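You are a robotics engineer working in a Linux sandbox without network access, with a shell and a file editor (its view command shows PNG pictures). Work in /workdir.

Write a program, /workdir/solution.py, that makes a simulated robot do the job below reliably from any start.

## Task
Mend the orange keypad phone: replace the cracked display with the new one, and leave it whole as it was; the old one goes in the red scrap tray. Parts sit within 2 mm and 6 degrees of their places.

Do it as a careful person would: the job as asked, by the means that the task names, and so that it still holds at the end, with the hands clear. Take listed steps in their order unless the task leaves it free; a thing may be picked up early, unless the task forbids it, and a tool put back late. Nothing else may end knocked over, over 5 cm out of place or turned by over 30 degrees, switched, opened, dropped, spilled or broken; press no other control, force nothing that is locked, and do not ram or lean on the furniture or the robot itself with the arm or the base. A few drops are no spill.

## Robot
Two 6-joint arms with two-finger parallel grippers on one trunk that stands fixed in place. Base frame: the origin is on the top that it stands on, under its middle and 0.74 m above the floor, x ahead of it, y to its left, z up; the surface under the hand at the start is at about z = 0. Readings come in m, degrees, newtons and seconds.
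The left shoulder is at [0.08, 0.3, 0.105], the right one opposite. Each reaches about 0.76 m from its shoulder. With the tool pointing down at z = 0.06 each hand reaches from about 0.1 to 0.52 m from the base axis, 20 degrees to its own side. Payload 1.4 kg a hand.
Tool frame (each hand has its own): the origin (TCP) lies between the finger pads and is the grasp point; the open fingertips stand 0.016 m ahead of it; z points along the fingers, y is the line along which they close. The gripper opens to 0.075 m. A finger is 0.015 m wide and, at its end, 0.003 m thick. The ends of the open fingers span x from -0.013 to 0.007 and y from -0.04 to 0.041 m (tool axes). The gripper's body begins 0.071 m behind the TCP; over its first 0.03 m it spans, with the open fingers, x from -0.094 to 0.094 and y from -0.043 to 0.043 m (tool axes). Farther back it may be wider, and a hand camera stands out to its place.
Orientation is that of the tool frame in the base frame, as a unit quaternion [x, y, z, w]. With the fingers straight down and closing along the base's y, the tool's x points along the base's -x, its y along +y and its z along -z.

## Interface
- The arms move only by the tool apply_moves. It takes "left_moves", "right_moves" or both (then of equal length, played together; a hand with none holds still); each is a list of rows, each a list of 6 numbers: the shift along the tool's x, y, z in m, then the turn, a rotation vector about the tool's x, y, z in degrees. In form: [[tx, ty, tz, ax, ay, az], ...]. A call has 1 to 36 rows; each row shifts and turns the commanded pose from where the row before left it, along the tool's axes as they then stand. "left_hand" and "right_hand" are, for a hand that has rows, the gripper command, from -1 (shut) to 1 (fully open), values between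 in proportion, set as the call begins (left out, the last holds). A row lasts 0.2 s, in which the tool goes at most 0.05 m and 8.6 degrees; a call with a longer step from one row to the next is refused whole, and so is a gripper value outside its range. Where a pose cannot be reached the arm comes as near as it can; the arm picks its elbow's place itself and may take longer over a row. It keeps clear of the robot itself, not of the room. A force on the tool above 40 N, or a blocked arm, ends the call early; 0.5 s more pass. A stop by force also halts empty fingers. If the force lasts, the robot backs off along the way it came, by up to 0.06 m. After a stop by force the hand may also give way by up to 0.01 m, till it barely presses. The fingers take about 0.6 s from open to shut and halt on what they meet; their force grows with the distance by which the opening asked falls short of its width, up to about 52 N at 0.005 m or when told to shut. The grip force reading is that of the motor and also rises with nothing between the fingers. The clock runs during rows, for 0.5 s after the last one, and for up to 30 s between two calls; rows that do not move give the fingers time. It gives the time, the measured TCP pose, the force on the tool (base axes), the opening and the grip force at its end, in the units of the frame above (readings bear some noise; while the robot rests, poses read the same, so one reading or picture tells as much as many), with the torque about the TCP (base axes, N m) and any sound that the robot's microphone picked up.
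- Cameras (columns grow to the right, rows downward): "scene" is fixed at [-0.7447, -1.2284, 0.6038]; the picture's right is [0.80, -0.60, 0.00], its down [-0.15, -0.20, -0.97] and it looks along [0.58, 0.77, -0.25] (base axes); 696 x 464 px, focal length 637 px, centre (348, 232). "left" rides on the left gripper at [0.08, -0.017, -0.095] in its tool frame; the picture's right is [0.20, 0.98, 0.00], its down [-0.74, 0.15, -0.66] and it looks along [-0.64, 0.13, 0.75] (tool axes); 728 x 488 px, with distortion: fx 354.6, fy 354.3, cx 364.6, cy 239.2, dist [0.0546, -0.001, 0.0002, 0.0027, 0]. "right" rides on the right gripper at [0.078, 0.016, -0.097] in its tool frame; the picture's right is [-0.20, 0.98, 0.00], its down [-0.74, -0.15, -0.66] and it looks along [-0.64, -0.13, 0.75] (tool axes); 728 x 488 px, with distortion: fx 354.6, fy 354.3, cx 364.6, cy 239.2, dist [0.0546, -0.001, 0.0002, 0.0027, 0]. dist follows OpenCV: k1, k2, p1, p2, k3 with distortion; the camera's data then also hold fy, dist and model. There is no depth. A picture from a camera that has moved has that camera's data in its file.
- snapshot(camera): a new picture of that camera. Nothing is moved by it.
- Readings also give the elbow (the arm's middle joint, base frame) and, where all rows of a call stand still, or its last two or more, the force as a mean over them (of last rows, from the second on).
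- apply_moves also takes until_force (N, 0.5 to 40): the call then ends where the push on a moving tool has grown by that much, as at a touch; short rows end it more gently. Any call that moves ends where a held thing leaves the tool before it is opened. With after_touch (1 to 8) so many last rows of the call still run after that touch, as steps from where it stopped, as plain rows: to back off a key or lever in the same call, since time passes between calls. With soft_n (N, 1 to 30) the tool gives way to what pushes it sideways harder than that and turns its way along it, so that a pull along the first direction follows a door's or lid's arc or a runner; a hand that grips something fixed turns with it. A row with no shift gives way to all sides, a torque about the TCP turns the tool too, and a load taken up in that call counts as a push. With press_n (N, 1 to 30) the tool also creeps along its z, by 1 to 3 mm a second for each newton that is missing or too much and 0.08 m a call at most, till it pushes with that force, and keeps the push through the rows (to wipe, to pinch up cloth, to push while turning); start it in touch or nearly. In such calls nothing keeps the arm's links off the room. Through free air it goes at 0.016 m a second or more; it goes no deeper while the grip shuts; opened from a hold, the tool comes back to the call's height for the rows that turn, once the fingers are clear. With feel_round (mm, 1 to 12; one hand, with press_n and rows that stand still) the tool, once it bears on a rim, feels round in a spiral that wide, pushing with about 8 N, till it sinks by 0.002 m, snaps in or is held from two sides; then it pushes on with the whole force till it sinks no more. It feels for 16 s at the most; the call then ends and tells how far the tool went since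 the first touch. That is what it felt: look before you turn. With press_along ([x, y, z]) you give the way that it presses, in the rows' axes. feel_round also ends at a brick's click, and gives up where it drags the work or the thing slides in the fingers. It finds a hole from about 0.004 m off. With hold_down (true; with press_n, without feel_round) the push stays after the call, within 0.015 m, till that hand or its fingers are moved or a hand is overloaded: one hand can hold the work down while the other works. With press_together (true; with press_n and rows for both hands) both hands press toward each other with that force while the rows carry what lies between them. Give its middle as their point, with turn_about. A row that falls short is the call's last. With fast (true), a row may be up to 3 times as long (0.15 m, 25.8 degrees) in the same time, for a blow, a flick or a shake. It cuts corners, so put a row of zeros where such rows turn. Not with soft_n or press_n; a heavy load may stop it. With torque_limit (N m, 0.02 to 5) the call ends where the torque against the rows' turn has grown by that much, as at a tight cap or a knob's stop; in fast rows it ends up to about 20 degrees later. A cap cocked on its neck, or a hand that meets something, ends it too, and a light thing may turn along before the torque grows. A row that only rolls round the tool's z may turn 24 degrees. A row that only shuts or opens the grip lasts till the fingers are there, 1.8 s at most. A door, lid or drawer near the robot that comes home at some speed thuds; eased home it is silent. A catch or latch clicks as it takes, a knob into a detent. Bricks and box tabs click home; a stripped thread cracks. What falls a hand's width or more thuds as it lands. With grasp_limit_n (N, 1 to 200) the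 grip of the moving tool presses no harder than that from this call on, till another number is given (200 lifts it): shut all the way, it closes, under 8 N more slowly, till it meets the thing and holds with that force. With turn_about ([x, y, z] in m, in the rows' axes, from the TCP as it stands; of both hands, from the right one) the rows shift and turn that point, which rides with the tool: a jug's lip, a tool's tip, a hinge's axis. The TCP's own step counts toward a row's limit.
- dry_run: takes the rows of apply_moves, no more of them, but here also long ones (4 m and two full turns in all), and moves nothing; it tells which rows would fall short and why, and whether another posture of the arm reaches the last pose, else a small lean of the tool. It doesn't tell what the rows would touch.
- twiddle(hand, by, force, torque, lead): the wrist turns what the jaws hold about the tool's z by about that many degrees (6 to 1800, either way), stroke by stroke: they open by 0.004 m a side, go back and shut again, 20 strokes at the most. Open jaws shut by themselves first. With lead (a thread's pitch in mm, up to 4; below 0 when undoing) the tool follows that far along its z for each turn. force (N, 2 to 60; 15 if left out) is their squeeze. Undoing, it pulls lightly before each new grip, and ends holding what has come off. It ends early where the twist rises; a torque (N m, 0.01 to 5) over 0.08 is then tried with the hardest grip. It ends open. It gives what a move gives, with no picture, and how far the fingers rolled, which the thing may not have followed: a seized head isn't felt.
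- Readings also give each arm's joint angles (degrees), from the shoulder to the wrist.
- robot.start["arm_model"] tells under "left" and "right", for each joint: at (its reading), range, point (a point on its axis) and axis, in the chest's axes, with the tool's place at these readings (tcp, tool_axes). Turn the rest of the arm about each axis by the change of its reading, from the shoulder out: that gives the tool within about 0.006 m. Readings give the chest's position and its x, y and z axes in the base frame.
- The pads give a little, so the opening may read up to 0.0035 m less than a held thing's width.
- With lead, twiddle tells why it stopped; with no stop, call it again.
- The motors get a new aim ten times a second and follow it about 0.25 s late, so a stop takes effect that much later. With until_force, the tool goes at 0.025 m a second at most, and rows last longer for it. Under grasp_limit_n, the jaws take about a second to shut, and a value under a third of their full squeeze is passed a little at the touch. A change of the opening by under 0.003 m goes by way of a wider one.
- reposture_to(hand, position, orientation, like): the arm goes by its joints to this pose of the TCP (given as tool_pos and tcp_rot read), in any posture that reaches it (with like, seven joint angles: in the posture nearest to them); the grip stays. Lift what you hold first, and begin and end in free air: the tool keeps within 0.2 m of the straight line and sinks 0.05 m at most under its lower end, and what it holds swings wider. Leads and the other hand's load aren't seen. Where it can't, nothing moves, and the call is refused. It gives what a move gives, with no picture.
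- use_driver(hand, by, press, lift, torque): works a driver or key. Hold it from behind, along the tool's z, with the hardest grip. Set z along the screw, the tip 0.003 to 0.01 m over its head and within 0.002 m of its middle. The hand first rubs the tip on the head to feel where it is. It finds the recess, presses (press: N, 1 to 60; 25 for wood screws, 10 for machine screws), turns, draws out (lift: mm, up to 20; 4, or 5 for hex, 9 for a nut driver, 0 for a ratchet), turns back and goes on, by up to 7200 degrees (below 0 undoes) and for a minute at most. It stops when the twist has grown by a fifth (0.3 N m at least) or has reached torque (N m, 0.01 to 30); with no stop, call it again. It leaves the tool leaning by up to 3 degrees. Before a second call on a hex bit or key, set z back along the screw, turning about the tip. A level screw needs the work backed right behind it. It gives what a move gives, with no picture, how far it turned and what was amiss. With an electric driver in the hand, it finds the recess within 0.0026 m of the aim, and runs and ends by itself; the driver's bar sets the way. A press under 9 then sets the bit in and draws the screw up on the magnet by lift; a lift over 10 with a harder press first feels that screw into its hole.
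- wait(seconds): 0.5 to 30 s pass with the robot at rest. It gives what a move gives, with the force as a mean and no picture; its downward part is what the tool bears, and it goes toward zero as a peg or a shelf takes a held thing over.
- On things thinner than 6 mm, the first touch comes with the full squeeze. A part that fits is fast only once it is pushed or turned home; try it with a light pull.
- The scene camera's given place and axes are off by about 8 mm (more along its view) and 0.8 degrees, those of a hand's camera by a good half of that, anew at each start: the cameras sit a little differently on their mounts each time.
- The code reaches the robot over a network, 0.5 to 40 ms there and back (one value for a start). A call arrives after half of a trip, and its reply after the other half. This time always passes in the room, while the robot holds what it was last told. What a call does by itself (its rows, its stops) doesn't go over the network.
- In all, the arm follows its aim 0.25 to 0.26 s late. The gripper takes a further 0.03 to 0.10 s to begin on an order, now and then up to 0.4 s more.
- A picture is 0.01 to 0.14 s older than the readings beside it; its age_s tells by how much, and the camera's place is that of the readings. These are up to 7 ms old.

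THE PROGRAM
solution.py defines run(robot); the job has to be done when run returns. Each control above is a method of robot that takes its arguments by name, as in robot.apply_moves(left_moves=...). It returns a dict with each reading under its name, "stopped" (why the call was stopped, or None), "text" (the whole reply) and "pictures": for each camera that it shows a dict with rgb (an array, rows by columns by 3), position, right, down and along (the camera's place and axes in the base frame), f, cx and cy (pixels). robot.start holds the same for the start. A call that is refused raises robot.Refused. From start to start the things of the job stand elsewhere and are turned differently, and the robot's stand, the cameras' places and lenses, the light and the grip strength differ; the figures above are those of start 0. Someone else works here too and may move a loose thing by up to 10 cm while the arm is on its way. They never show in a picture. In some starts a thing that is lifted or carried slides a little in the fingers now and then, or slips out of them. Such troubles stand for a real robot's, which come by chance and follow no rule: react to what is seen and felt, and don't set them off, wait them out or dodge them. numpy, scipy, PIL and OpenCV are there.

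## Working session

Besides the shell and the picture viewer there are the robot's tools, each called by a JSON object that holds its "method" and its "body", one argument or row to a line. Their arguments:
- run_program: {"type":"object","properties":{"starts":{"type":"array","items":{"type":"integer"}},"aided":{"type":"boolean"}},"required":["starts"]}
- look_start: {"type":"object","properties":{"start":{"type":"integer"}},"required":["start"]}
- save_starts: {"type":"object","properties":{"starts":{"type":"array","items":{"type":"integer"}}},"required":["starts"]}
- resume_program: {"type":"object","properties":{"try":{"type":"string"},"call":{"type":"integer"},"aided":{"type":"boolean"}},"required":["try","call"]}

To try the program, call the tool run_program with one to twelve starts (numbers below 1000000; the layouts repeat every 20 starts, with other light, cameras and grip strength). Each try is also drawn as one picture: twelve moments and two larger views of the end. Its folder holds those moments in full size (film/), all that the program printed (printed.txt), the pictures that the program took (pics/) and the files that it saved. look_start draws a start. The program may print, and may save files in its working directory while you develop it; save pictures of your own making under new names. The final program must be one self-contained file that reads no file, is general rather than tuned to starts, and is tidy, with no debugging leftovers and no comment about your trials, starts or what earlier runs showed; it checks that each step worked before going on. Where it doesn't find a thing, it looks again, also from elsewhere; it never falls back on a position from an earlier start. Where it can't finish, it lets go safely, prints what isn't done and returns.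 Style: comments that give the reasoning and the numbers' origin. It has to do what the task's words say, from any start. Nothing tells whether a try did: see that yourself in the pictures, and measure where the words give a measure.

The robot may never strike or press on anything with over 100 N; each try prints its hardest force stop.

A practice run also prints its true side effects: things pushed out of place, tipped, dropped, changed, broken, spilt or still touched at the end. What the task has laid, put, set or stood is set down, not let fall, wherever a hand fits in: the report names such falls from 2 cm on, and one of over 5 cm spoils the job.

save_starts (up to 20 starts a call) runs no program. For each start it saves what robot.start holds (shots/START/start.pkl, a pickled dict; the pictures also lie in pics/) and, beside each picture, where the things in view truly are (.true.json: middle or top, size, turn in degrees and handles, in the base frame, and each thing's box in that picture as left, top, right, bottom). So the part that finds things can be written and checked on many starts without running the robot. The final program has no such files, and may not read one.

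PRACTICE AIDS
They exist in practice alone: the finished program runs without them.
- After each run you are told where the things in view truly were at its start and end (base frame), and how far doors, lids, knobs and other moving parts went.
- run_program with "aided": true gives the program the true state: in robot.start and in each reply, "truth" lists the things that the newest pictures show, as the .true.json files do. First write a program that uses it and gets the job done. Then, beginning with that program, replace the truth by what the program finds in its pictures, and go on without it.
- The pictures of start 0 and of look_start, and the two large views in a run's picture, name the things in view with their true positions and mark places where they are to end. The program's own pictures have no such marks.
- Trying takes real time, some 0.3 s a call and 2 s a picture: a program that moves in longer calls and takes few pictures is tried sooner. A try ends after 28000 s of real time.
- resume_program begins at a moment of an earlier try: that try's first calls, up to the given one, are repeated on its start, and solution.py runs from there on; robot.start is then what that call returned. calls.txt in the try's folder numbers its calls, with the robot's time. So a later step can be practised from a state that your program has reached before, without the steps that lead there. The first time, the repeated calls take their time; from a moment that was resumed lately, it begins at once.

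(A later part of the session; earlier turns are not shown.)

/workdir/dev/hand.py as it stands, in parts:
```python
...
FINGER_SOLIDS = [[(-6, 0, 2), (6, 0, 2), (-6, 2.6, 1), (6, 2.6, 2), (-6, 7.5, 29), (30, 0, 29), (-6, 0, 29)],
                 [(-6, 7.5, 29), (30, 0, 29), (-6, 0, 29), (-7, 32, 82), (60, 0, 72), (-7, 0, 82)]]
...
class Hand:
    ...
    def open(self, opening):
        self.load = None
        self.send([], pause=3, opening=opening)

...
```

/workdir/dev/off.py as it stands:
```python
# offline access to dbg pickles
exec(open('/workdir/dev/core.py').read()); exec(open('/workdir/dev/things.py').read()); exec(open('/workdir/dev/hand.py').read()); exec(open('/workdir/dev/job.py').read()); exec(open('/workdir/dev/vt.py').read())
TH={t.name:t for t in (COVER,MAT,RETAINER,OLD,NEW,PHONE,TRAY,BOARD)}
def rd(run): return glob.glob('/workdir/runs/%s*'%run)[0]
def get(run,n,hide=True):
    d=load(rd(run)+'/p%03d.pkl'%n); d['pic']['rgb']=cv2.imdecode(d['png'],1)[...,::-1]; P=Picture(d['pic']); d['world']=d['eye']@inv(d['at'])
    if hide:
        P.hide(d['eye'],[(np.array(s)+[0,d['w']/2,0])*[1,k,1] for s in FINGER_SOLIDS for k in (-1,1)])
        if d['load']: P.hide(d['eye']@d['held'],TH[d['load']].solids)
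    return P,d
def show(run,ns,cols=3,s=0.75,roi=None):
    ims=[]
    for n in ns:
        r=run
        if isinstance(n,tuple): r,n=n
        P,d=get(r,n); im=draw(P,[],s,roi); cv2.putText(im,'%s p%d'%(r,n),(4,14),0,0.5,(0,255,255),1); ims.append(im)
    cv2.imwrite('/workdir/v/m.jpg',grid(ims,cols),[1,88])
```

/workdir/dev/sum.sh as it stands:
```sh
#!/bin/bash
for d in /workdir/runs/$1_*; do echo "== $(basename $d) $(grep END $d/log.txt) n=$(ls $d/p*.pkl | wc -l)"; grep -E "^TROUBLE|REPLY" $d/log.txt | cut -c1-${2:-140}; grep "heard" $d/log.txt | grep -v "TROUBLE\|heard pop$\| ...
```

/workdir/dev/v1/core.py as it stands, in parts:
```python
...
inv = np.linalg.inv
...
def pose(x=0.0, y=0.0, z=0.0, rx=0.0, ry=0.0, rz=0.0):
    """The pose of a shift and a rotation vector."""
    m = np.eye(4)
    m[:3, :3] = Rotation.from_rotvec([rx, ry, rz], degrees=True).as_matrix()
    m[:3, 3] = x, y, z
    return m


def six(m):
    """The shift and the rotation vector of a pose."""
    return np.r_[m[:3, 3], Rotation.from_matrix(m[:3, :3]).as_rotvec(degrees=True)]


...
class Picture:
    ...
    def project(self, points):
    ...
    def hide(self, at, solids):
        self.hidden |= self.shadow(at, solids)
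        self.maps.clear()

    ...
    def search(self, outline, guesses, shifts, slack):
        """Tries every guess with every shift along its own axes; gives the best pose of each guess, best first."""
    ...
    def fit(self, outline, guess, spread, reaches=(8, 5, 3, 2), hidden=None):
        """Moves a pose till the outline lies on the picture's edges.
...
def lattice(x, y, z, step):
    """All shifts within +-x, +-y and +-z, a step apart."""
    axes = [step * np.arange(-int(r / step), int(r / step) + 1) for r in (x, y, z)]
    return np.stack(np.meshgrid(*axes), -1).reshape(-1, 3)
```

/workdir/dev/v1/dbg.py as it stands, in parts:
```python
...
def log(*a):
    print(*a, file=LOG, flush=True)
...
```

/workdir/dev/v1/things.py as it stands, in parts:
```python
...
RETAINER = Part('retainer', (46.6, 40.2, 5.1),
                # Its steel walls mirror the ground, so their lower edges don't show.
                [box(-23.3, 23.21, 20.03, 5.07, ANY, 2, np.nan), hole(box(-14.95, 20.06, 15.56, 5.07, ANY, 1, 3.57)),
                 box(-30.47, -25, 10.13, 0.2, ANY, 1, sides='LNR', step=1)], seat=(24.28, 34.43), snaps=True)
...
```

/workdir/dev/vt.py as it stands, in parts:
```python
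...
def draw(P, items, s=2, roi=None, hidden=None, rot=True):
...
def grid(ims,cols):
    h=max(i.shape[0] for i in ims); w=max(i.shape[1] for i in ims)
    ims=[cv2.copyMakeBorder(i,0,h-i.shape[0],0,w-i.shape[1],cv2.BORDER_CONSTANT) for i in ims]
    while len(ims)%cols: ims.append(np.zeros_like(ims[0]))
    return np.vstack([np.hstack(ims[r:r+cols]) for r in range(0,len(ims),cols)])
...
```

{"method": "run_program", "body": {
  "starts": [21,24,26,27,28,29,30,31]
}}

```text
start 21: the program ran to its end; ended at 337 s after 256 calls; force stops 0; side effects: none; picture: runs/027_start21/film.png
truly, at the start (base frame, m): new display middle [0.199, 0.208, 0.016], turned -104.0 degrees; white key mat middle [0.284, 0.338, 0.038], turned -90.0 degrees; green keypad phone body middle [0.308, 0.338, 0.031], turned -90.0 degrees; steel display retainer middle [0.329, 0.338, 0.037], turned -90.0 degrees; orange front cover middle [0.308, 0.338, 0.036], turned -90.0 degrees; cracked display middle [0.332, 0.338, 0.036], turned -90.0 degrees; scrap tray top [0.361, 0.193, 0.004], turned 78.0 degrees; stripped grey chassis middle [0.323, -0.202, 0.027], turned -90.0 degrees; red scrap tray middle [0.361, 0.193, 0.01], turned 78.0 degrees; grey parts board middle [0.323, -0.367, 0.009], turned -90.0 degrees; keypad phone leaflet middle [0.576, 0.354, 0.133], turned -96.0 degrees; slim black battery middle [0.247, -0.367, 0.017], turned 0.0 degrees; phone rebuild leaflet middle [0.577, -0.202, 0.133], turned -90.0 degrees; black spares board middle [0.199, 0.208, 0.007], turned -104.0 degrees; beige parts board middle [0.308, 0.498, 0.007], turned -90.0 degrees; black ringer speaker middle [0.263, -0.059, 0.016], turned -90.0 degrees
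truly, at the end (base frame, m): new display middle [0.332, 0.338, 0.036], turned -90.0 degrees; white key mat middle [0.284, 0.338, 0.038], turned -89.0 degrees; green keypad phone body middle [0.308, 0.338, 0.031], turned -90.0 degrees; steel display retainer middle [0.329, 0.338, 0.037], turned -90.0 degrees; orange front cover middle [0.308, 0.338, 0.036], turned -90.0 degrees; cracked display middle [0.361, 0.192, 0.006], turned -90.0 degrees; scrap tray top [0.361, 0.193, 0.004], turned 78.0 degrees; stripped grey chassis middle [0.323, -0.202, 0.027], turned -90.0 degrees; grey parts board middle [0.323, -0.367, 0.009], turned -90.0 degrees; black spares board middle [0.199, 0.208, 0.007], turned -104.0 degrees; beige parts board middle [0.308, 0.498, 0.007], turned -90.0 degrees; slim black battery middle [0.247, -0.367, 0.017], turned 0.0 degrees; red scrap tray middle [0.361, 0.193, 0.01], turned 78.0 degrees; phone rebuild leaflet middle [0.577, -0.202, 0.133], turned -90.0 degrees; keypad phone leaflet middle [0.576, 0.354, 0.133], turned -96.0 degrees; black ringer speaker middle [0.263, -0.059, 0.016], turned -90.0 degrees
Done

start 24: the program ran to its end; ended at 307 s after 259 calls; force stops 0; side effects: none; picture: runs/027_start24/film.png
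truly, at the start (base frame, m): new display middle [0.193, 0.126, 0.016], turned -80.0 degrees; white key mat middle [0.284, 0.238, 0.038], turned -90.0 degrees; green keypad phone body middle [0.308, 0.238, 0.031], turned -90.0 degrees; steel display retainer middle [0.329, 0.238, 0.037], turned -90.0 degrees; orange front cover middle [0.308, 0.238, 0.036], turned -90.0 degrees; cracked display middle [0.332, 0.238, 0.036], turned -90.0 degrees; scrap tray top [0.378, 0.088, 0.004], turned -90.0 degrees; stripped grey chassis middle [0.323, -0.302, 0.027], turned -90.0 degrees; keypad phone leaflet middle [0.54, 0.333, 0.133], turned -91.0 degrees; silver shield cover middle [0.379, -0.171, 0.013], turned -90.0 degrees; beige parts board middle [0.308, 0.398, 0.007], turned -90.0 degrees; phone rebuild leaflet middle [0.577, -0.302, 0.133], turned -90.0 degrees; white parts board middle [0.323, -0.137, 0.007], turned -90.0 degrees; grey parts board middle [0.323, -0.467, 0.009], turned -90.0 degrees; teal logic board middle [0.363, -0.091, 0.016], turned -90.0 degrees; red scrap tray middle [0.378, 0.088, 0.01], turned -90.0 degrees
truly, at the end (base frame, m): new display middle [0.332, 0.238, 0.036], turned -90.0 degrees; white key mat middle [0.284, 0.238, 0.038], turned -89.0 degrees; green keypad phone body middle [0.308, 0.238, 0.031], turned -90.0 degrees; steel display retainer middle [0.329, 0.238, 0.037], turned -90.0 degrees; orange front cover middle [0.308, 0.238, 0.036], turned -90.0 degrees; cracked display middle [0.382, 0.087, 0.006], turned -90.0 degrees; scrap tray top [0.378, 0.088, 0.004], turned -90.0 degrees; stripped grey chassis middle [0.323, -0.302, 0.027], turned -90.0 degrees; silver shield cover middle [0.379, -0.171, 0.013], turned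 -90.0 degrees; phone rebuild leaflet middle [0.577, -0.302, 0.133], turned -90.0 degrees; black spares board middle [0.193, 0.126, 0.007], turned -80.0 degrees; beige parts board middle [0.308, 0.398, 0.007], turned -90.0 degrees; red scrap tray middle [0.378, 0.088, 0.01], turned -90.0 degrees; white parts board middle [0.323, -0.137, 0.007], turned -90.0 degrees; grey parts board middle [0.323, -0.467, 0.009], turned -90.0 degrees; teal logic board middle [0.363, -0.091, 0.016], turned -90.0 degrees
Done

start 26: the program ran to its end; ended at 552 s after 410 calls; force stops 0; side effects: kp retainer is still touched; picture: runs/027_start26/film.png
truly, at the start (base frame, m): new display middle [0.248, 0.011, 0.016], turned -69.0 degrees; white key mat middle [0.284, 0.188, 0.038], turned -90.0 degrees; green keypad phone body middle [0.308, 0.188, 0.031], turned -90.0 degrees; steel display retainer middle [0.329, 0.188, 0.037], turned -90.0 degrees; orange front cover middle [0.308, 0.188, 0.036], turned -90.0 degrees; cracked display middle [0.332, 0.188, 0.036], turned -90.0 degrees; silver shield cover middle [0.379, -0.221, 0.013], turned -90.0 degrees; stripped grey chassis middle [0.323, -0.352, 0.027], turned -90.0 degrees; beige parts board middle [0.308, 0.348, 0.007], turned -90.0 degrees; round gold buzzer motor middle [0.309, -0.227, 0.016], turned -90.0 degrees; white parts board middle [0.323, -0.187, 0.007], turned -90.0 degrees; square camera module middle [0.309, -0.179, 0.018], turned -90.0 degrees; phone rebuild leaflet middle [0.577, -0.352, 0.133], turned -90.0 degrees; teal logic board middle [0.363, -0.141, 0.016], turned -90.0 degrees; black ringer speaker middle [0.263, -0.209, 0.016], turned -90.0 degrees; blue earphone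 socket middle [0.309, -0.131, 0.017], turned -90.0 degrees
truly, at the end (base frame, m): new display middle [0.332, 0.188, 0.036], turned -90.0 degrees; white key mat middle [0.344, 0.303, 0.018], turned -90.0 degrees; green keypad phone body middle [0.308, 0.188, 0.031], turned -90.0 degrees; steel display retainer middle [0.166, -0.034, 0.048], turned -90.0 degrees; cracked display middle [0.38, 0.037, 0.006], turned -90.0 degrees; black spares board middle [0.248, 0.011, 0.007], turned -69.0 degrees; stripped grey chassis middle [0.323, -0.352, 0.027], turned -90.0 degrees; silver shield cover middle [0.379, -0.221, 0.013], turned -90.0 degrees; green port board middle [0.263, -0.145, 0.016], turned -90.0 degrees; round gold buzzer motor middle [0.309, -0.227, 0.016], turned -90.0 degrees; blue earphone socket middle [0.309, -0.131, 0.017], turned -90.0 degrees; white parts board middle [0.323, -0.187, 0.007], turned -90.0 degrees; square camera module middle [0.309, -0.179, 0.018], turned -90.0 degrees; phone rebuild leaflet middle [0.577, -0.352, 0.133], turned -90.0 degrees; teal logic board middle [0.363, -0.141, 0.016], turned -90.0 degrees; black ringer speaker middle [0.263, -0.209, 0.016], turned -90.0 degrees
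the retainer does not go into its seat; trying again
the retainer does not go into its seat; trying again
cannot find the parts board
Not done

start 27: the program ran to its end; ended at 317 s after 257 calls; force stops 0; side effects: none; picture: runs/027_start27/film.png
truly, at the start (base frame, m): new display middle [0.198, 0.114, 0.016], turned -94.0 degrees; white key mat middle [0.284, 0.238, 0.038], turned -90.0 degrees; green keypad phone body middle [0.308, 0.238, 0.031], turned -90.0 degrees; steel display retainer middle [0.329, 0.238, 0.037], turned -90.0 degrees; orange front cover middle [0.308, 0.238, 0.036], turned -90.0 degrees; cracked display middle [0.332, 0.238, 0.036], turned -90.0 degrees; scrap tray top [0.378, 0.088, 0.004], turned -90.0 degrees; stripped grey chassis middle [0.323, -0.302, 0.027], turned -90.0 degrees; keypad phone leaflet middle [0.551, 0.3, 0.133], turned -94.0 degrees; silver shield cover middle [0.379, -0.171, 0.013], turned -90.0 degrees; beige parts board middle [0.308, 0.398, 0.007], turned -90.0 degrees; phone rebuild leaflet middle [0.577, -0.302, 0.133], turned -90.0 degrees; white parts board middle [0.323, -0.137, 0.007], turned -90.0 degrees; grey parts board middle [0.323, -0.467, 0.009], turned -90.0 degrees; teal logic board middle [0.363, -0.091, 0.016], turned -90.0 degrees; red scrap tray middle [0.378, 0.088, 0.01], turned -90.0 degrees
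truly, at the end (base frame, m): new display middle [0.332, 0.238, 0.036], turned -90.0 degrees; white key mat middle [0.284, 0.238, 0.038], turned -89.0 degrees; green keypad phone body middle [0.308, 0.238, 0.031], turned -90.0 degrees; steel display retainer middle [0.329, 0.238, 0.037], turned -90.0 degrees; orange front cover middle [0.308, 0.238, 0.036], turned -90.0 degrees; cracked display middle [0.379, 0.087, 0.006], turned -90.0 degrees; scrap tray top [0.378, 0.088, 0.004], turned -90.0 degrees; stripped grey chassis middle [0.323, -0.302, 0.027], turned -90.0 degrees; silver shield cover middle [0.379, -0.171, 0.013], turned -90.0 degrees; phone rebuild leaflet middle [0.577, -0.302, 0.133], turned -90.0 degrees; black spares board middle [0.198, 0.114, 0.007], turned -94.0 degrees; beige parts board middle [0.308, 0.398, 0.007], turned -90.0 degrees; red scrap tray middle [0.378, 0.088, 0.01], turned -90.0 degrees; white parts board middle [0.323, -0.137, 0.007], turned -90.0 degrees; grey parts board middle [0.323, -0.467, 0.009], turned -90.0 degrees; teal logic board middle [0.363, -0.091, 0.016], turned -90.0 degrees
Done

start 28: the program ran to its end; ended at 300 s after 249 calls; force stops 0; side effects: none; picture: runs/027_start28/film.png
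truly, at the start (base frame, m): new display middle [0.146, 0.183, 0.016], turned -115.0 degrees; white key mat middle [0.234, 0.288, 0.038], turned -90.0 degrees; orange front cover middle [0.258, 0.288, 0.036], turned -90.0 degrees; cracked display middle [0.282, 0.288, 0.036], turned -90.0 degrees; scrap tray top [0.322, 0.167, 0.004], turned 161.0 degrees; phone rebuild leaflet middle [0.527, -0.252, 0.133], turned -90.0 degrees; keypad phone leaflet middle [0.549, 0.193, 0.133], turned -86.0 degrees; red scrap tray middle [0.322, 0.167, 0.01], turned 161.0 degrees; grey parts board middle [0.273, -0.417, 0.009], turned -90.0 degrees; silver shield cover middle [0.329, -0.121, 0.013], turned -90.0 degrees; beige parts board middle [0.258, 0.448, 0.007], turned -90.0 degrees; round gold buzzer motor middle [0.259, -0.127, 0.016], turned -90.0 degrees; white parts board middle [0.273, -0.087, 0.007], turned -90.0 degrees; square camera module middle [0.259, -0.079, 0.018], turned -90.0 degrees; teal logic board middle [0.313, -0.041, 0.016], turned -90.0 degrees; black ringer speaker middle [0.213, -0.109, 0.016], turned -90.0 degrees
truly, at the end (base frame, m): new display middle [0.282, 0.288, 0.036], turned -90.0 degrees; white key mat middle [0.234, 0.288, 0.038], turned -90.0 degrees; steel display retainer middle [0.279, 0.288, 0.037], turned -90.0 degrees; orange front cover middle [0.258, 0.288, 0.036], turned -90.0 degrees; cracked display middle [0.323, 0.167, 0.006], turned -90.0 degrees; scrap tray top [0.322, 0.167, 0.004], turned 161.0 degrees; phone rebuild leaflet middle [0.527, -0.252, 0.133], turned -90.0 degrees; black spares board middle [0.146, 0.183, 0.007], turned -115.0 degrees; red scrap tray middle [0.322, 0.167, 0.01], turned 161.0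 degrees; beige parts board middle [0.258, 0.448, 0.007], turned -90.0 degrees; grey parts board middle [0.273, -0.417, 0.009], turned -90.0 degrees; silver shield cover middle [0.329, -0.121, 0.013], turned -90.0 degrees; round gold buzzer motor middle [0.259, -0.127, 0.016], turned -90.0 degrees; white parts board middle [0.273, -0.087, 0.007], turned -90.0 degrees; square camera module middle [0.259, -0.079, 0.018], turned -90.0 degrees; teal logic board middle [0.313, -0.041, 0.016], turned -90.0 degrees
Done

start 29: the program ran to its end; ended at 298 s after 261 calls; force stops 0; side effects: none; picture: runs/027_start29/film.png
truly, at the start (base frame, m): new display middle [0.262, 0.059, 0.016], turned -115.0 degrees; white key mat middle [0.284, 0.238, 0.038], turned -90.0 degrees; green keypad phone body middle [0.308, 0.238, 0.031], turned -90.0 degrees; orange front cover middle [0.308, 0.238, 0.036], turned -90.0 degrees; cracked display middle [0.332, 0.238, 0.036], turned -90.0 degrees; scrap tray top [0.378, 0.088, 0.004], turned -90.0 degrees; stripped grey chassis middle [0.323, -0.302, 0.027], turned -90.0 degrees; keypad phone leaflet middle [0.56, 0.252, 0.133], turned -94.0 degrees; silver shield cover middle [0.379, -0.171, 0.013], turned -90.0 degrees; phone rebuild leaflet middle [0.577, -0.302, 0.133], turned -90.0 degrees; beige parts board middle [0.308, 0.398, 0.007], turned -90.0 degrees; white parts board middle [0.323, -0.137, 0.007], turned -90.0 degrees; square camera module middle [0.309, -0.129, 0.018], turned -90.0 degrees; black ringer speaker middle [0.263, -0.159, 0.016], turned -90.0 degrees; grey parts board middle [0.323, -0.467, 0.009], turned -90.0 degrees; teal logic board middle [0.363, -0.091, 0.016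], turned -90.0 degrees
truly, at the end (base frame, m): new display middle [0.332, 0.238, 0.036], turned -90.0 degrees; white key mat middle [0.284, 0.238, 0.038], turned -89.0 degrees; green keypad phone body middle [0.308, 0.238, 0.031], turned -90.0 degrees; steel display retainer middle [0.329, 0.238, 0.037], turned -90.0 degrees; orange front cover middle [0.308, 0.238, 0.036], turned -90.0 degrees; cracked display middle [0.381, 0.088, 0.006], turned -91.0 degrees; scrap tray top [0.378, 0.088, 0.004], turned -90.0 degrees; stripped grey chassis middle [0.323, -0.302, 0.027], turned -90.0 degrees; silver shield cover middle [0.379, -0.171, 0.013], turned -90.0 degrees; phone rebuild leaflet middle [0.577, -0.302, 0.133], turned -90.0 degrees; beige parts board middle [0.308, 0.398, 0.007], turned -90.0 degrees; red scrap tray middle [0.378, 0.088, 0.01], turned -90.0 degrees; white parts board middle [0.323, -0.137, 0.007], turned -90.0 degrees; black spares board middle [0.262, 0.059, 0.007], turned -115.0 degrees; square camera module middle [0.309, -0.129, 0.018], turned -90.0 degrees; black ringer speaker middle [0.263, -0.159, 0.016], turned -90.0 degrees
Done

start 30: the program ran to its end; ended at 287 s after 243 calls; force stops 0; side effects: none; picture: runs/027_start30/film.png
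truly, at the start (base frame, m): new display middle [0.186, 0.041, 0.016], turned -118.0 degrees; white key mat middle [0.234, 0.188, 0.038], turned -90.0 degrees; green keypad phone body middle [0.258, 0.188, 0.031], turned -90.0 degrees; orange front cover middle [0.258, 0.188, 0.036], turned -90.0 degrees; cracked display middle [0.282, 0.188, 0.036], turned -90.0 degrees; scrap tray top [0.328, 0.038, 0.004], turned -90.0 degrees; phone rebuild leaflet middle [0.527, -0.352, 0.133], turned -90.0 degrees; silver shield cover middle [0.329, -0.221, 0.013], turned -90.0 degrees; stripped grey chassis middle [0.273, -0.352, 0.027], turned -90.0 degrees; keypad phone leaflet middle [0.544, 0.206, 0.133], turned -96.0 degrees; beige parts board middle [0.258, 0.348, 0.007], turned -90.0 degrees; round gold buzzer motor middle [0.259, -0.227, 0.016], turned -90.0 degrees; teal logic board middle [0.313, -0.141, 0.016], turned -90.0 degrees; white parts board middle [0.273, -0.187, 0.007], turned -90.0 degrees; grey parts board middle [0.273, -0.517, 0.009], turned -90.0 degrees; red scrap tray middle [0.328, 0.038, 0.01], turned -90.0 degrees
truly, at the end (base frame, m): new display middle [0.282, 0.188, 0.036], turned -90.0 degrees; white key mat middle [0.234, 0.188, 0.038], turned -89.0 degrees; green keypad phone body middle [0.258, 0.188, 0.031], turned -90.0 degrees; steel display retainer middle [0.279, 0.188, 0.037], turned -90.0 degrees; orange front cover middle [0.258, 0.188, 0.036], turned -90.0 degrees; cracked display middle [0.328, 0.038, 0.006], turned -90.0 degrees; scrap tray top [0.328, 0.038, 0.004], turned -90.0 degrees; phone rebuild leaflet middle [0.527, -0.352, 0.133], turned -90.0 degrees; silver shield cover middle [0.329, -0.221, 0.013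], turned -90.0 degrees; stripped grey chassis middle [0.273, -0.352, 0.027], turned -90.0 degrees; round gold buzzer motor middle [0.259, -0.227, 0.016], turned -90.0 degrees; black spares board middle [0.186, 0.041, 0.007], turned -118.0 degrees; beige parts board middle [0.258, 0.348, 0.007], turned -90.0 degrees; teal logic board middle [0.313, -0.141, 0.016], turned -90.0 degrees; white parts board middle [0.273, -0.187, 0.007], turned -90.0 degrees; red scrap tray middle [0.328, 0.038, 0.01], turned -90.0 degrees
Done

start 31: the program ran to its end; ended at 275 s after 231 calls; force stops 0; side effects: none; picture: runs/027_start31/film.png
truly, at the start (base frame, m): new display middle [0.207, -0.012, 0.016], turned -80.0 degrees; white key mat middle [0.234, 0.188, 0.038], turned -90.0 degrees; green keypad phone body middle [0.258, 0.188, 0.031], turned -90.0 degrees; orange front cover middle [0.258, 0.188, 0.036], turned -90.0 degrees; cracked display middle [0.282, 0.188, 0.036], turned -90.0 degrees; scrap tray top [0.328, 0.038, 0.004], turned -90.0 degrees; phone rebuild leaflet middle [0.527, -0.352, 0.133], turned -90.0 degrees; silver shield cover middle [0.329, -0.221, 0.013], turned -90.0 degrees; stripped grey chassis middle [0.273, -0.352, 0.027], turned -90.0 degrees; beige parts board middle [0.258, 0.348, 0.007], turned -90.0 degrees; white parts board middle [0.273, -0.187, 0.007], turned -90.0 degrees; keypad phone leaflet middle [0.521, 0.091, 0.133], turned -94.0 degrees; blue earphone socket middle [0.259, -0.131, 0.017], turned -90.0 degrees; green port board middle [0.213, -0.145, 0.016], turned -90.0 degrees; grey parts board middle [0.273, -0.517, 0.009], turned -90.0 degrees; red scrap tray middle [0.328, 0.038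, 0.01], turned -90.0 degrees
truly, at the end (base frame, m): new display middle [0.282, 0.188, 0.036], turned -90.0 degrees; white key mat middle [0.234, 0.188, 0.038], turned -90.0 degrees; green keypad phone body middle [0.258, 0.188, 0.031], turned -90.0 degrees; steel display retainer middle [0.279, 0.188, 0.037], turned -90.0 degrees; orange front cover middle [0.258, 0.188, 0.036], turned -90.0 degrees; cracked display middle [0.328, 0.039, 0.006], turned -90.0 degrees; scrap tray top [0.328, 0.038, 0.004], turned -90.0 degrees; phone rebuild leaflet middle [0.527, -0.352, 0.133], turned -90.0 degrees; silver shield cover middle [0.329, -0.221, 0.013], turned -90.0 degrees; stripped grey chassis middle [0.273, -0.352, 0.027], turned -90.0 degrees; beige parts board middle [0.258, 0.348, 0.007], turned -90.0 degrees; white parts board middle [0.273, -0.187, 0.007], turned -90.0 degrees; red scrap tray middle [0.328, 0.038, 0.01], turned -90.0 degrees; black spares board middle [0.207, -0.012, 0.007], turned -80.0 degrees; blue earphone socket middle [0.259, -0.131, 0.017], turned -90.0 degrees; green port board middle [0.213, -0.145, 0.016], turned -90.0 degrees
Done
```

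```bash
cd /workdir; dev/sum.sh 027 | cut -c1-330; grep -v "None hand None" runs/027_start26/log.txt | sed -n '/bring.*retainer parts/,/^set_down/p;/bring.*retainer orange/,/^recover/p' | cut -c1-150 | head -40
```

```text
== 027_start21 END t=337 real=561 n=58
dis 0.24/0.41 dis 0.25/0.35f ret 0.65/-0.55 ret 0.38/-0.49f mat 0.79/1.60 mat 0.37/0.45 mat 0.50/-0.09f cov 0.42/-0.17 cov 0.16/0.02f 
== 027_start24 END t=307 real=518 n=56
dis 0.51/0.31 dis 0.46/-0.13f ret 0.59/-0.41 ret 0.36/-0.49f mat 0.29/0.85 mat 0.68/-0.37f cov 0.22/-0.21 cov 0.20/-0.19f 
== 027_start26 END t=552 real=900 n=100
TROUBLE the retainer does not go into its seat | t 302.2 stopped None heard None hand [ 24.4   0.2  44.9   2.2 -10.   -0.5]
TROUBLE the retainer does not go into its seat | t 436.5 stopped None heard None hand [26.4  0.2 44.7  1.7 -9.4 -0.1]
TROUBLE cannot find the parts board | t 552.1 stopped None heard None hand [-136.4 -222.9   45.9    0.6    0.4   -0.7]
dis 0.12/0.56 dis 0.21/0.48f ret 0.34/1.83 ret 0.51/1.51 ret 0.56/0.43 ret 0.53/2.72 ret 0.37/3.12 ret 1.07/5.06 ret 1.00/4.49 ret 0.83/4.33 ret 2.74/5.92 ret 0.79/1.70 ret 0.86/1.66 ret 0.78/4.80 ret 1.21/3.31 ret 1.66/4.43 ret 1.52/4.66 ret 0.42/3.55 
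== 027_start27 END t=316 real=534 n=57
  heard snap, snap
dis 0.49/0.96 dis 0.30/0.37f ret 0.73/-0.24 ret 0.86/-0.30 ret 0.78/-0.07 ret 0.78/0.76f mat 0.88/0.92 mat 0.54/0.71f cov 0.35/-0.29 cov 0.38/0.09f 
== 027_start28 END t=300 real=506 n=53
dis 0.45/0.57 dis 0.28/0.19f ret 0.68/-0.88 ret 0.42/-0.51f mat 0.21/0.40 mat 0.39/-0.05f cov 0.27/0.39 cov 0.26/0.28f 
== 027_start29 END t=298 real=510 n=55
  heard snap, snap
dis 0.35/1.37 dis 0.40/0.06f ret 0.62/-0.32 ret 0.58/-0.83f mat 0.92/0.09 mat 0.69/0.26f cov 0.33/-0.20 cov 0.51/-0.13f 
== 027_start30 END t=287 real=483 n=51
  heard snap, snap
dis 0.32/0.70 dis 0.26/0.42f ret 0.36/-0.33 ret 0.15/-0.18f mat 0.25/0.61 mat 0.28/1.18f cov 0.26/0.08 cov 0.34/0.04f 
== 027_start31 END t=275 real=473 n=49
dis 0.39/0.54 dis 0.18/0.28f ret 0.17/0.21 ret 0.34/0.55f mat 0.23/1.16 mat 0.30/1.16f cov 0.43/0.89 cov 0.44/0.99f 
bring t=96 real=222 c73 retainer parts board
  p18 measure retainer 0.93/0.82 guess [27.5 -1.5 33.6 -1.9] [24.5  0.2 34.7 -0.1  0.1 -0.1] hand [ 3.5 -1.8 16.5  0.1 -0.4 -1.9]
  p18 phone 0.93/0.71 rest [-0.2  0.   0.1 -0.1  0.3  0.1]
pick t=99 real=227 c76 retainer
  p19 measure retainer 0.95/0.84 guess [23.8 -0.1 35.2 -0. ] [24.   1.1 34.9 -0.5  0.   0.2] hand [-0.3 -1.5  0.7  0.4  0.2 -0.3]
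  heard pop
  shut 38.6
  p20 held 0.83/0.57 [-0.1 -0.1 -0.9 -0.3 -0.2  0.4]
set_down t=108 real=244 c85 parts board
bring t=184 real=356 c151 retainer orange phone
  p34 measure retainer 0.98/0.87 guess [ 51.3 170.3   6.3  -0. ] [ 50.7 172.    5.6   0.7  -0.3   0.2] hand [-0.8 -2.  45.5 -0.4  0.1 -0.6]
  misfit retainer 172.08 -28.42 [ 26.4 172.  -28.8   0.7  -0.3   0.2]  FREE
pick t=187 real=361 c154 retainer
  p35 measure retainer 0.97/0.86 guess [ 50.7 172.    5.6   0.2] [ 49.5 170.8   6.1   0.9  -0.3   0.2] hand [ 0.9  0.9  0.2 -0.3 -0.2 -0.1]
  shut 38.9
  p36 held 0.96/0.66 [-1.3 -0.1  1.4 -0.4  0.5  0.1]
insert t=197 real=375 c164 retainer
  p37 held 0.81/0.54 [-1.9 -0.1  2.2 -0.6  0.4  0.4]
  p37 phone 1.00/0.50 rest [-0.2 -0.1  0.1  0.1  0.1 -0. ]
  p38 held 0.85/0.56 [-1.6 -0.1  2.2 -0.8  0.3  0.4]
  p38 phone 0.96/0.46 rest [-0.2 -0.7  1.1 -0.   0.1 -0. ]
  misfit retainer 0.34 1.83 [-0.  -0.3  1.4 -0.8 -0.3 -0.1]  IN
  p39 held 0.89/0.60 [-1.7 -0.   2.1 -1.3 -0.1  0.5]
  p39 phone 1.00/0.51 rest [ 0.  -0.5  0.  -0.   0.  -0. ]
  p40 held 0.83/0.57 [-1.4 -0.1  1.9 -1.3  0.1  0.3]
  p40 phone 0.99/0.48 rest [ 0.1 -0.4  1.1  0.   0.1 -0.1]
  misfit retainer 0.51 1.51 [ 0.1 -0.4  1.3 -0.3  0.1 -0.2]  IN
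  p41 held 0.82/0.57 [-1.8  0.3 -1.7 -0.7 10.8  1.1]
  p41 phone 0.92/0.50 rest [ 0.2 -0.1 -0.   0.1  0.1  0. ]
  p42 held 0.81/0.56 [-1.   0.3 -3.8 -0.5 12.1  1.2]
  p42 phone 1.00/0.51 rest [-0.  -0.4  0.4  0.   0.1 -0.1]
  misfit retainer 0.56 0.43 [ 0.5  0.3 -0.3  0.3  1.6  0.1]  IN
  p43 held 0.89/0.57 [-2.1  0.2  2.5 -0.3  5.5  0.9]
  p43 phone 1.00/0.50 rest [-0.7 -0.2 -0.4  0.1  0.1 -0.1]
  p44 held 0.86/0.54 [-1.8  0.1  2.9 -0.5  5.   0.7]
  p44 phone 1.00/0.50 rest [-0.2 -0.8  0.9 -0.1  0.3 -0.1]
  misfit retainer 0.53 2.72 [ 0.5 -0.1  2.4 -0.4 -0.5 -0.1]  IN
  p45 held 0.85/0.55 [-1.8  0.   2.6 -0.9  4.8  0.5]
  p45 phone 1.00/0.50 rest [-0.5 -0.4  0.   0.   0.  -0.1]
  p46 held 0.88/0.55 [-1.9  0.   3.1 -1.1  5.   0.6]
```

```bash
cd /workdir; awk '$1>=156 && $1<=182' runs/027_start26/moves.txt | cut -c1-120; cat > /tmp/a.py <<'EOF'
exec(open('/workdir/dev/off.py').read())
ims=[]
for n in (20,35,36,37,41,43):
    P,d=get('027_start26',n,False)
    u,v=P.project((d['eye']@pose(0,0,0))[:3,3]); w=86
    ims.append(draw(P,[],2.5,(u-w,u+w,v-w,v+w-20)))
cv2.imwrite('v/m.jpg',grid(ims,3))
EOF
python3 /tmp/a.py
```

```text
156 188.9 3 0.3653333333333335 [0.3572, 0.3609, 0.0699] [-1.2, 0.5, 0.4] 0.0508 0.1 
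157 189.9 2 None [0.3571, 0.3628, 0.0369] [1.6, -0.2, 1.5] 0.0508 0.1 
158 191.0 3 None [0.3592, 0.3631, 0.0262] [-0.2, -0.2, 0.2] 0.0508 0.1 
159 192.0 2 None [0.3589, 0.3634, 0.024] [-3.5, -1.5, -0.3] 0.0507 0.1 
160 192.9 2 None [0.3599, 0.3633, 0.0246] [-1.6, -0.2, -0.4] 0.0508 0.0 
162 195.2 6 -1.0 [0.3608, 0.3638, 0.0243] [0.3, 0.0, 0.1] 0.0389 54.5 
163 197.2 7 None [0.3599, 0.3631, 0.0373] [2.7, 0.8, -1.4] 0.0389 53.8 
165 200.4 13 None [0.3337, 0.1786, 0.065] [1.4, 0.4, -0.5] 0.0389 54.1 
167 201.4 2 None [0.3344, 0.1787, 0.0585] [-0.5, -0.3, 0.7] 0.0389 54.1 
168 202.4 2 None [0.334, 0.1791, 0.057] [-0.4, 0.0, -0.1] 0.0389 53.5 
169 203.3 2 None [0.3343, 0.1793, 0.0564] [-0.3, -0.3, 0.6] 0.0389 53.5 
170 208.5 23 None [0.3344, 0.1799, 0.0504] [1.0, -0.4, 6.4] 0.0389 53.9 
172 210.9 9 None [0.3336, 0.1793, 0.0504] [-3.3, 1.5, 3.1] 0.0389 54.0 
173 212.9 7 None [0.331, 0.1811, 0.0581] [0.2, -0.7, -0.7] 0.0389 54.3 
175 213.9 2 None [0.3317, 0.1809, 0.0545] [-2.7, 1.2, -0.9] 0.0389 53.8 
176 214.8 2 None [0.3335, 0.1806, 0.055] [-0.3, 0.6, -0.4] 0.0389 53.9 
177 215.8 2 None [0.3352, 0.1801, 0.0563] [-1.1, 0.4, 0.3] 0.0389 53.5 
178 216.7 2 None [0.3343, 0.1788, 0.0567] [0.9, -0.6, -0.2] 0.0389 53.6 
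179 217.7 2 None [0.3344, 0.1789, 0.0566] [-1.3, 0.2, -1.0] 0.0389 54.0 
180 218.6 2 None [0.3348, 0.1793, 0.0565] [0.5, -0.1, 0.7] 0.0389 53.9 
181 219.5 2 None [0.3344, 0.1793, 0.0563] [0.9, -0.4, 1.6] 0.0389 53.8 
182 224.8 23 None [0.3341, 0.1792, 0.0503] [-0.8, 0.3, 4.8] 0.0389 53.9 
```

View /workdir/v/m.jpg

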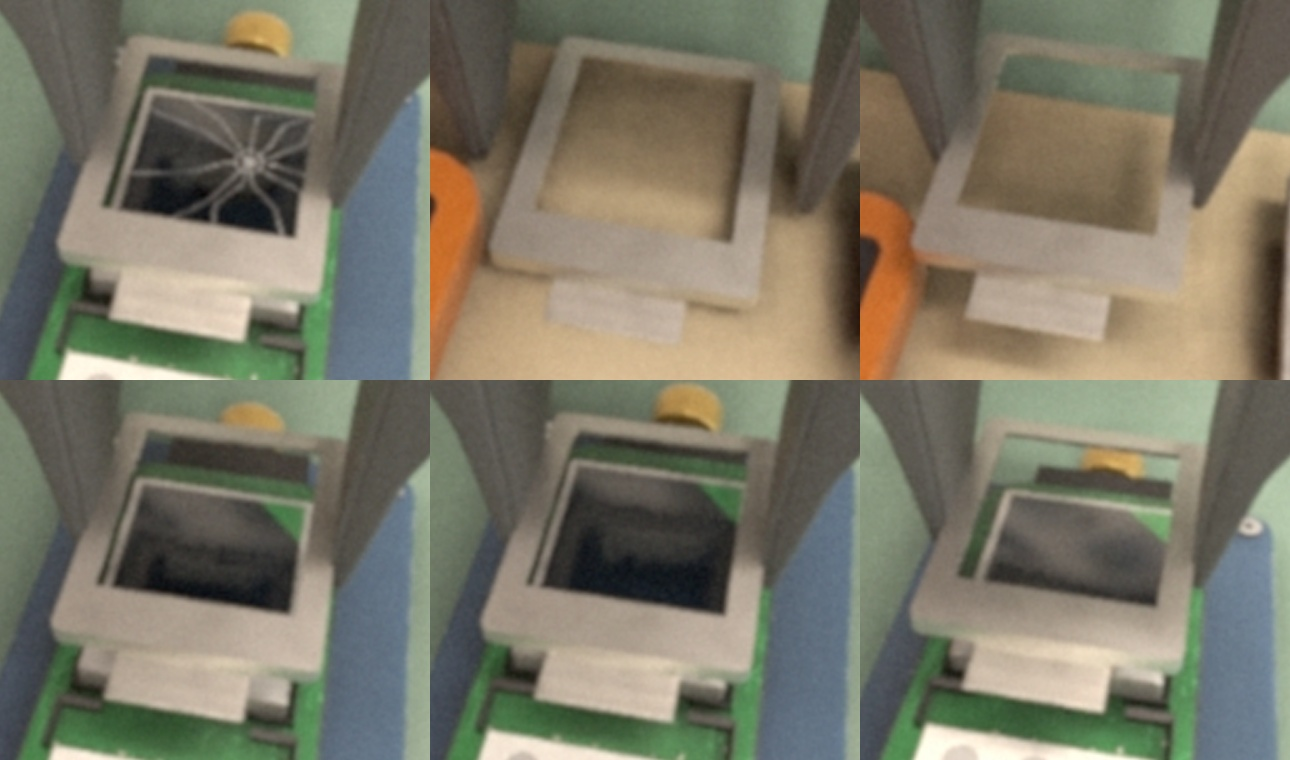

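```bash
cd /workdir; cat > dev/st.py <<'EOF'
import re,glob,sys,numpy as np
np.set_printoptions(precision=1,suppress=True,linewidth=200)
def arr(s): return np.array(s.split(),float)
R={}
for f in sorted(sum([glob.glob('/workdir/runs/%s_*/log.txt'%r) for r in sys.argv[1:]],[])):
    L=open(f).read().split('\n'); step=None
    for i,l in enumerate(L):
        if l.startswith('bring'): step=' '.join(l.split()[4:])
        if l.startswith('  shut'):
            m=[x for x in L[:i] if 'measure' in x][-1]; hs=[x for x in L[i:i+8] if ' held ' in x]
            if not hs: continue
            h=arr(re.findall(r'\[(.*?)\]',m)[-1]); e=arr(re.findall(r'\[(.*?)\]',hs[0])[-1]); e2=arr(re.findall(r'\[(.*?)\]',hs[min(1,len(hs)-1)])[-1])
            R.setdefault(step,[]).append((f.split('/')[3][9:],h[2],e[2]+h[2],e[0]+h[0],e[4]+h[4],e2[2]-e[2],e2[4]-e[4],float(l.split()[1])))
for k,v in R.items():
    print(k,[x[0] for x in v]); a=np.array([x[1:] for x in v])
    for n,c in zip(['tip z','rise','dx','pitch','later dz','later pitch','open'],a.T):
        if n in ('tip z','rise','pitch'): print('  %-6s'%n,c)
EOF
python3 dev/st.py 026 027
```

```text
front cover parts board ['0', '18', '3', '5', '21', '24', '26', '27', '28', '29', '30', '31']
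  tip z  [0.7 0.9 1.4 0.7 0.8 0.8 0.7 1.  0.5 0.6 1.2 0.4]
  rise   [ 0.5  0.3  0.   0.2  0.7  0.2 -0.4  0.8  0.3  0.8  0.2 -0.1]
  pitch  [ 0.   0.2  0.   0.2  0.   0.2 -0.4 -0.1  0.1  0.1  0.1 -0.2]
key mat parts board ['0', '18', '3', '5', '21', '24', '26', '27', '28', '29', '30', '31']
  tip z  [0.4 1.  0.9 1.  1.  1.  1.3 1.3 0.8 1.  1.1 0.6]
  rise   [-0.1  0.2 -0.4  0.8  0.6  0.2  0.8  0.7  0.6  0.8  0.4 -0.2]
  pitch  [ 0.2  0.2 -0.1  0.1 -0.2 -1.3 -0.3  0.2 -0.2 -0.9  0.   0.1]
retainer parts board ['0', '18', '3', '5', '21', '24', '26', '27', '28', '29', '30', '31']
  tip z  [0.8 0.6 0.8 0.4 0.9 0.5 0.7 1.3 0.9 0.9 0.9 0.9]
  rise   [ 0.4  0.4  0.   0.2  0.6  0.2 -0.2  1.5  0.1  0.6  0.1  0.2]
  pitch  [0.4 0.2 0.2 0.3 0.2 0.2 0.  0.5 0.1 0.  0.2 0.1]
cracked display scrap tray ['0', '18', '3', '5', '21', '24', '26', '27', '28', '29', '30', '31']
  tip z  [0.4 0.2 0.7 1.1 0.4 0.6 1.2 0.9 0.8 1.1 1.3 0.5]
  rise   [ 0.1  0.   0.1  0.6  0.1  0.3 -0.2  1.1  0.4  1.4  0.5  0.5]
  pitch  [ 0.4 -0.2  0.   0.   0.   0.  -0.3  0.5  0.2  0.6 -0.1  0.3]
new display orange phone ['0', '18', '3', '5', '21', '24', '26', '27', '28', '29', '30', '31']
  tip z  [0.2 0.7 0.2 0.6 1.1 1.2 0.5 0.7 0.8 0.9 1.  1. ]
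  rise   [ 0.  -0.5  0.3  0.1 -0.2  0.6 -0.9 -0.4  0.  -0.2  0.  -0.1]
  pitch  [-0.1  0.   0.2 -0.3 -0.2 -0.4 -0.4 -0.3 -0.2 -0.7 -0.1  0.1]
retainer orange phone ['0', '18', '3', '5', '21', '24', '26', '26', '27', '28', '29', '30', '31']
  tip z  [0.3 0.7 0.5 0.4 0.5 0.6 0.2 0.7 0.4 0.3 0.3 0.6 0.1]
  rise   [ 0.7  1.3  0.9  0.8 -0.2  0.2  1.6  1.8  2.1  0.3  1.3  1.3  0.7]
  pitch  [ 0.2  0.2 -0.2  0.2  0.2 -0.1  0.3  0.   0.   0.3 -0.1  0.   0.6]
key mat orange phone ['0', '18', '18', '3', '5', '21', '24', '27', '28', '29', '30', '31']
  tip z  [0.8 1.2 0.4 1.  0.7 1.  1.2 0.4 0.8 0.9 0.6 0.5]
  rise   [0.4 0.2 0.4 1.1 0.2 1.  1.5 1.8 0.8 1.1 0.5 0.9]
  pitch  [ 0.   0.1 -0.1 -0.4  0.1  0.  -0.2 -0.5  0.  -0.1 -0.2  0. ]
front cover orange phone ['0', '18', '3', '5', '21', '24', '27', '28', '29', '30', '31']
  tip z  [0.5 1.4 1.1 1.  0.5 1.4 1.  0.5 0.7 0.5 0.3]
  rise   [0.3 0.5 1.4 0.7 1.1 0.7 0.4 0.4 0.2 0.6 0.2]
  pitch  [ 0.1  0.  -0.2 -0.1  0.1 -0.1  0.   0.1  0.  -0.1  0.1]
```

```bash
cd /workdir; cat > /tmp/a.py <<'EOF'
exec(open('/workdir/dev/off.py').read())
ims=[]
for n in (40,41,42,43):
    P,d=get('027_start26',n,False); P.hide(d['eye'],[(np.array(s)+[0,d['w']/2,0])*[1,k,1] for s in FINGER_SOLIDS for k in (-1,1)])
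    last=d['eye']@d['held']; sp=(2,.5,2,.7,3,.7); o=RETAINER.outline
    fits=[P.fit(o,last,sp,(3,2,2))]+[P.fit(o,g,sp,(3,2,2)) for g in P.search(o,[last@pose(ry=p) for p in range(-30,31,5)],lattice(10,0,6,1),1)[:4]]
    print(n,six(d['held']).round(1)); 
    for f in fits: print('   %.2f'%f[1],f[2],six(inv(d['eye'])@f[0]).round(1))
    u,v=P.project((d['eye']@pose(0,0,0))[:3,3]); w=76
    if n==41:
        for f in (fits[0],max(fits,key=lambda f:f[1])): ims.append(draw(P,[(o,f[0])],4,(u-w,u+w,v-w-10,v+w-10)))
cv2.imwrite('v/m.jpg',grid(ims,2))
EOF
python3 /tmp/a.py; grep -A8 "^recover" runs/027_start26/log.txt | tail -9 | cut -c1-150
```

```text
40 [-1.7 -0.   2.1 -1.3 -0.1  0.5]
   0.80 111 [-1.7 -0.1  2.3 -1.4  0.5  0.2]
   0.79 111 [-1.7 -0.1  2.3 -1.3  0.5  0.2]
   0.68 99 [-2.1 -0.1  2.  -1.5  2.4  0.6]
   0.83 120 [-1.4 -0.1  1.9 -1.3  0.1  0.3]
   0.59 79 [-0.9  0.   4.1 -1.1 -7.1  0.4]
41 [-1.4 -0.1  1.9 -1.3  0.1  0.3]
   0.77 110 [-1.8  0.1  2.1 -1.3  0.1  0.6]
   0.77 110 [-1.9  0.1  2.2 -1.3  0.2  0.6]
   0.53 77 [-1.7 -0.   0.6 -1.3  5.2  0.4]
   0.82 119 [-1.8  0.3 -1.7 -0.7 10.8  1.1]
   0.68 99 [ 0.9  0.  -1.8 -1.4 -3.4  0.3]
42 [-1.8  0.3 -1.7 -0.7 10.8  1.1]
   0.65 94 [-1.   0.  -2.4 -0.8  9.1  0.5]
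   0.81 118 [-1.   0.3 -3.8 -0.5 12.1  1.2]
   0.72 103 [ 0.9  0.2 -3.7 -0.7  5.5  0.7]
   0.66 96 [ 1.2  0.4 -4.8 -0.6  3.   0.8]
   0.72 107 [-4.1  0.2 -3.  -0.5 15.7  1.3]
43 [-1.   0.3 -3.8 -0.5 12.1  1.2]
   0.58 83 [-3.3  0.3  0.2 -0.2 12.   1.2]
   0.66 92 [-3.3  0.3  1.  -0.2 10.9  1.3]
   0.78 104 [-1.4  0.1  2.6 -0.4  3.1  0.7]
   0.89 119 [-2.1  0.2  2.5 -0.3  5.5  0.9]
   0.71 105 [ 1.   0.1 -9.8 -0.8 23.7  0.7]
recover t=436 real=707 c325
set_down t=436 real=707 c325 parts board
  p73 held 0.87/0.54 [-2.  -0.   3.  -1.2 10.6  0.3]
  p73 measure parts board 0.67/0.23 guess [  2.1 159.7   1.9  -0.5] None hand None
  p74 held 0.91/0.57 [-2.  -0.   2.9 -0.8 10.9  0.1]
  p74 measure parts board 0.88/0.44 guess [ -3.1 163.1   1.7   3. ] [ -0.4 161.3   2.    0.2   0.1   0.1] hand [ 0.5 -2.4 45.6 -0.  -0.1 -1. ]
  p74 measure parts board 0.70/0.22 guess [ -2.7 164.6   1.7 179. ] None hand None
  p74 measure parts board 0.54/0.27 guess [ -1.2  79.5   1.7 179. ] None hand None
  p74 measure parts board 0.89/0.44 guess [-11.7 166.    1.7  11. ] [ -0.4 161.2   1.9   0.2   0.    0.1] hand [ 0.5 -2.4 45.8  0.  -0.  -1. ]
```

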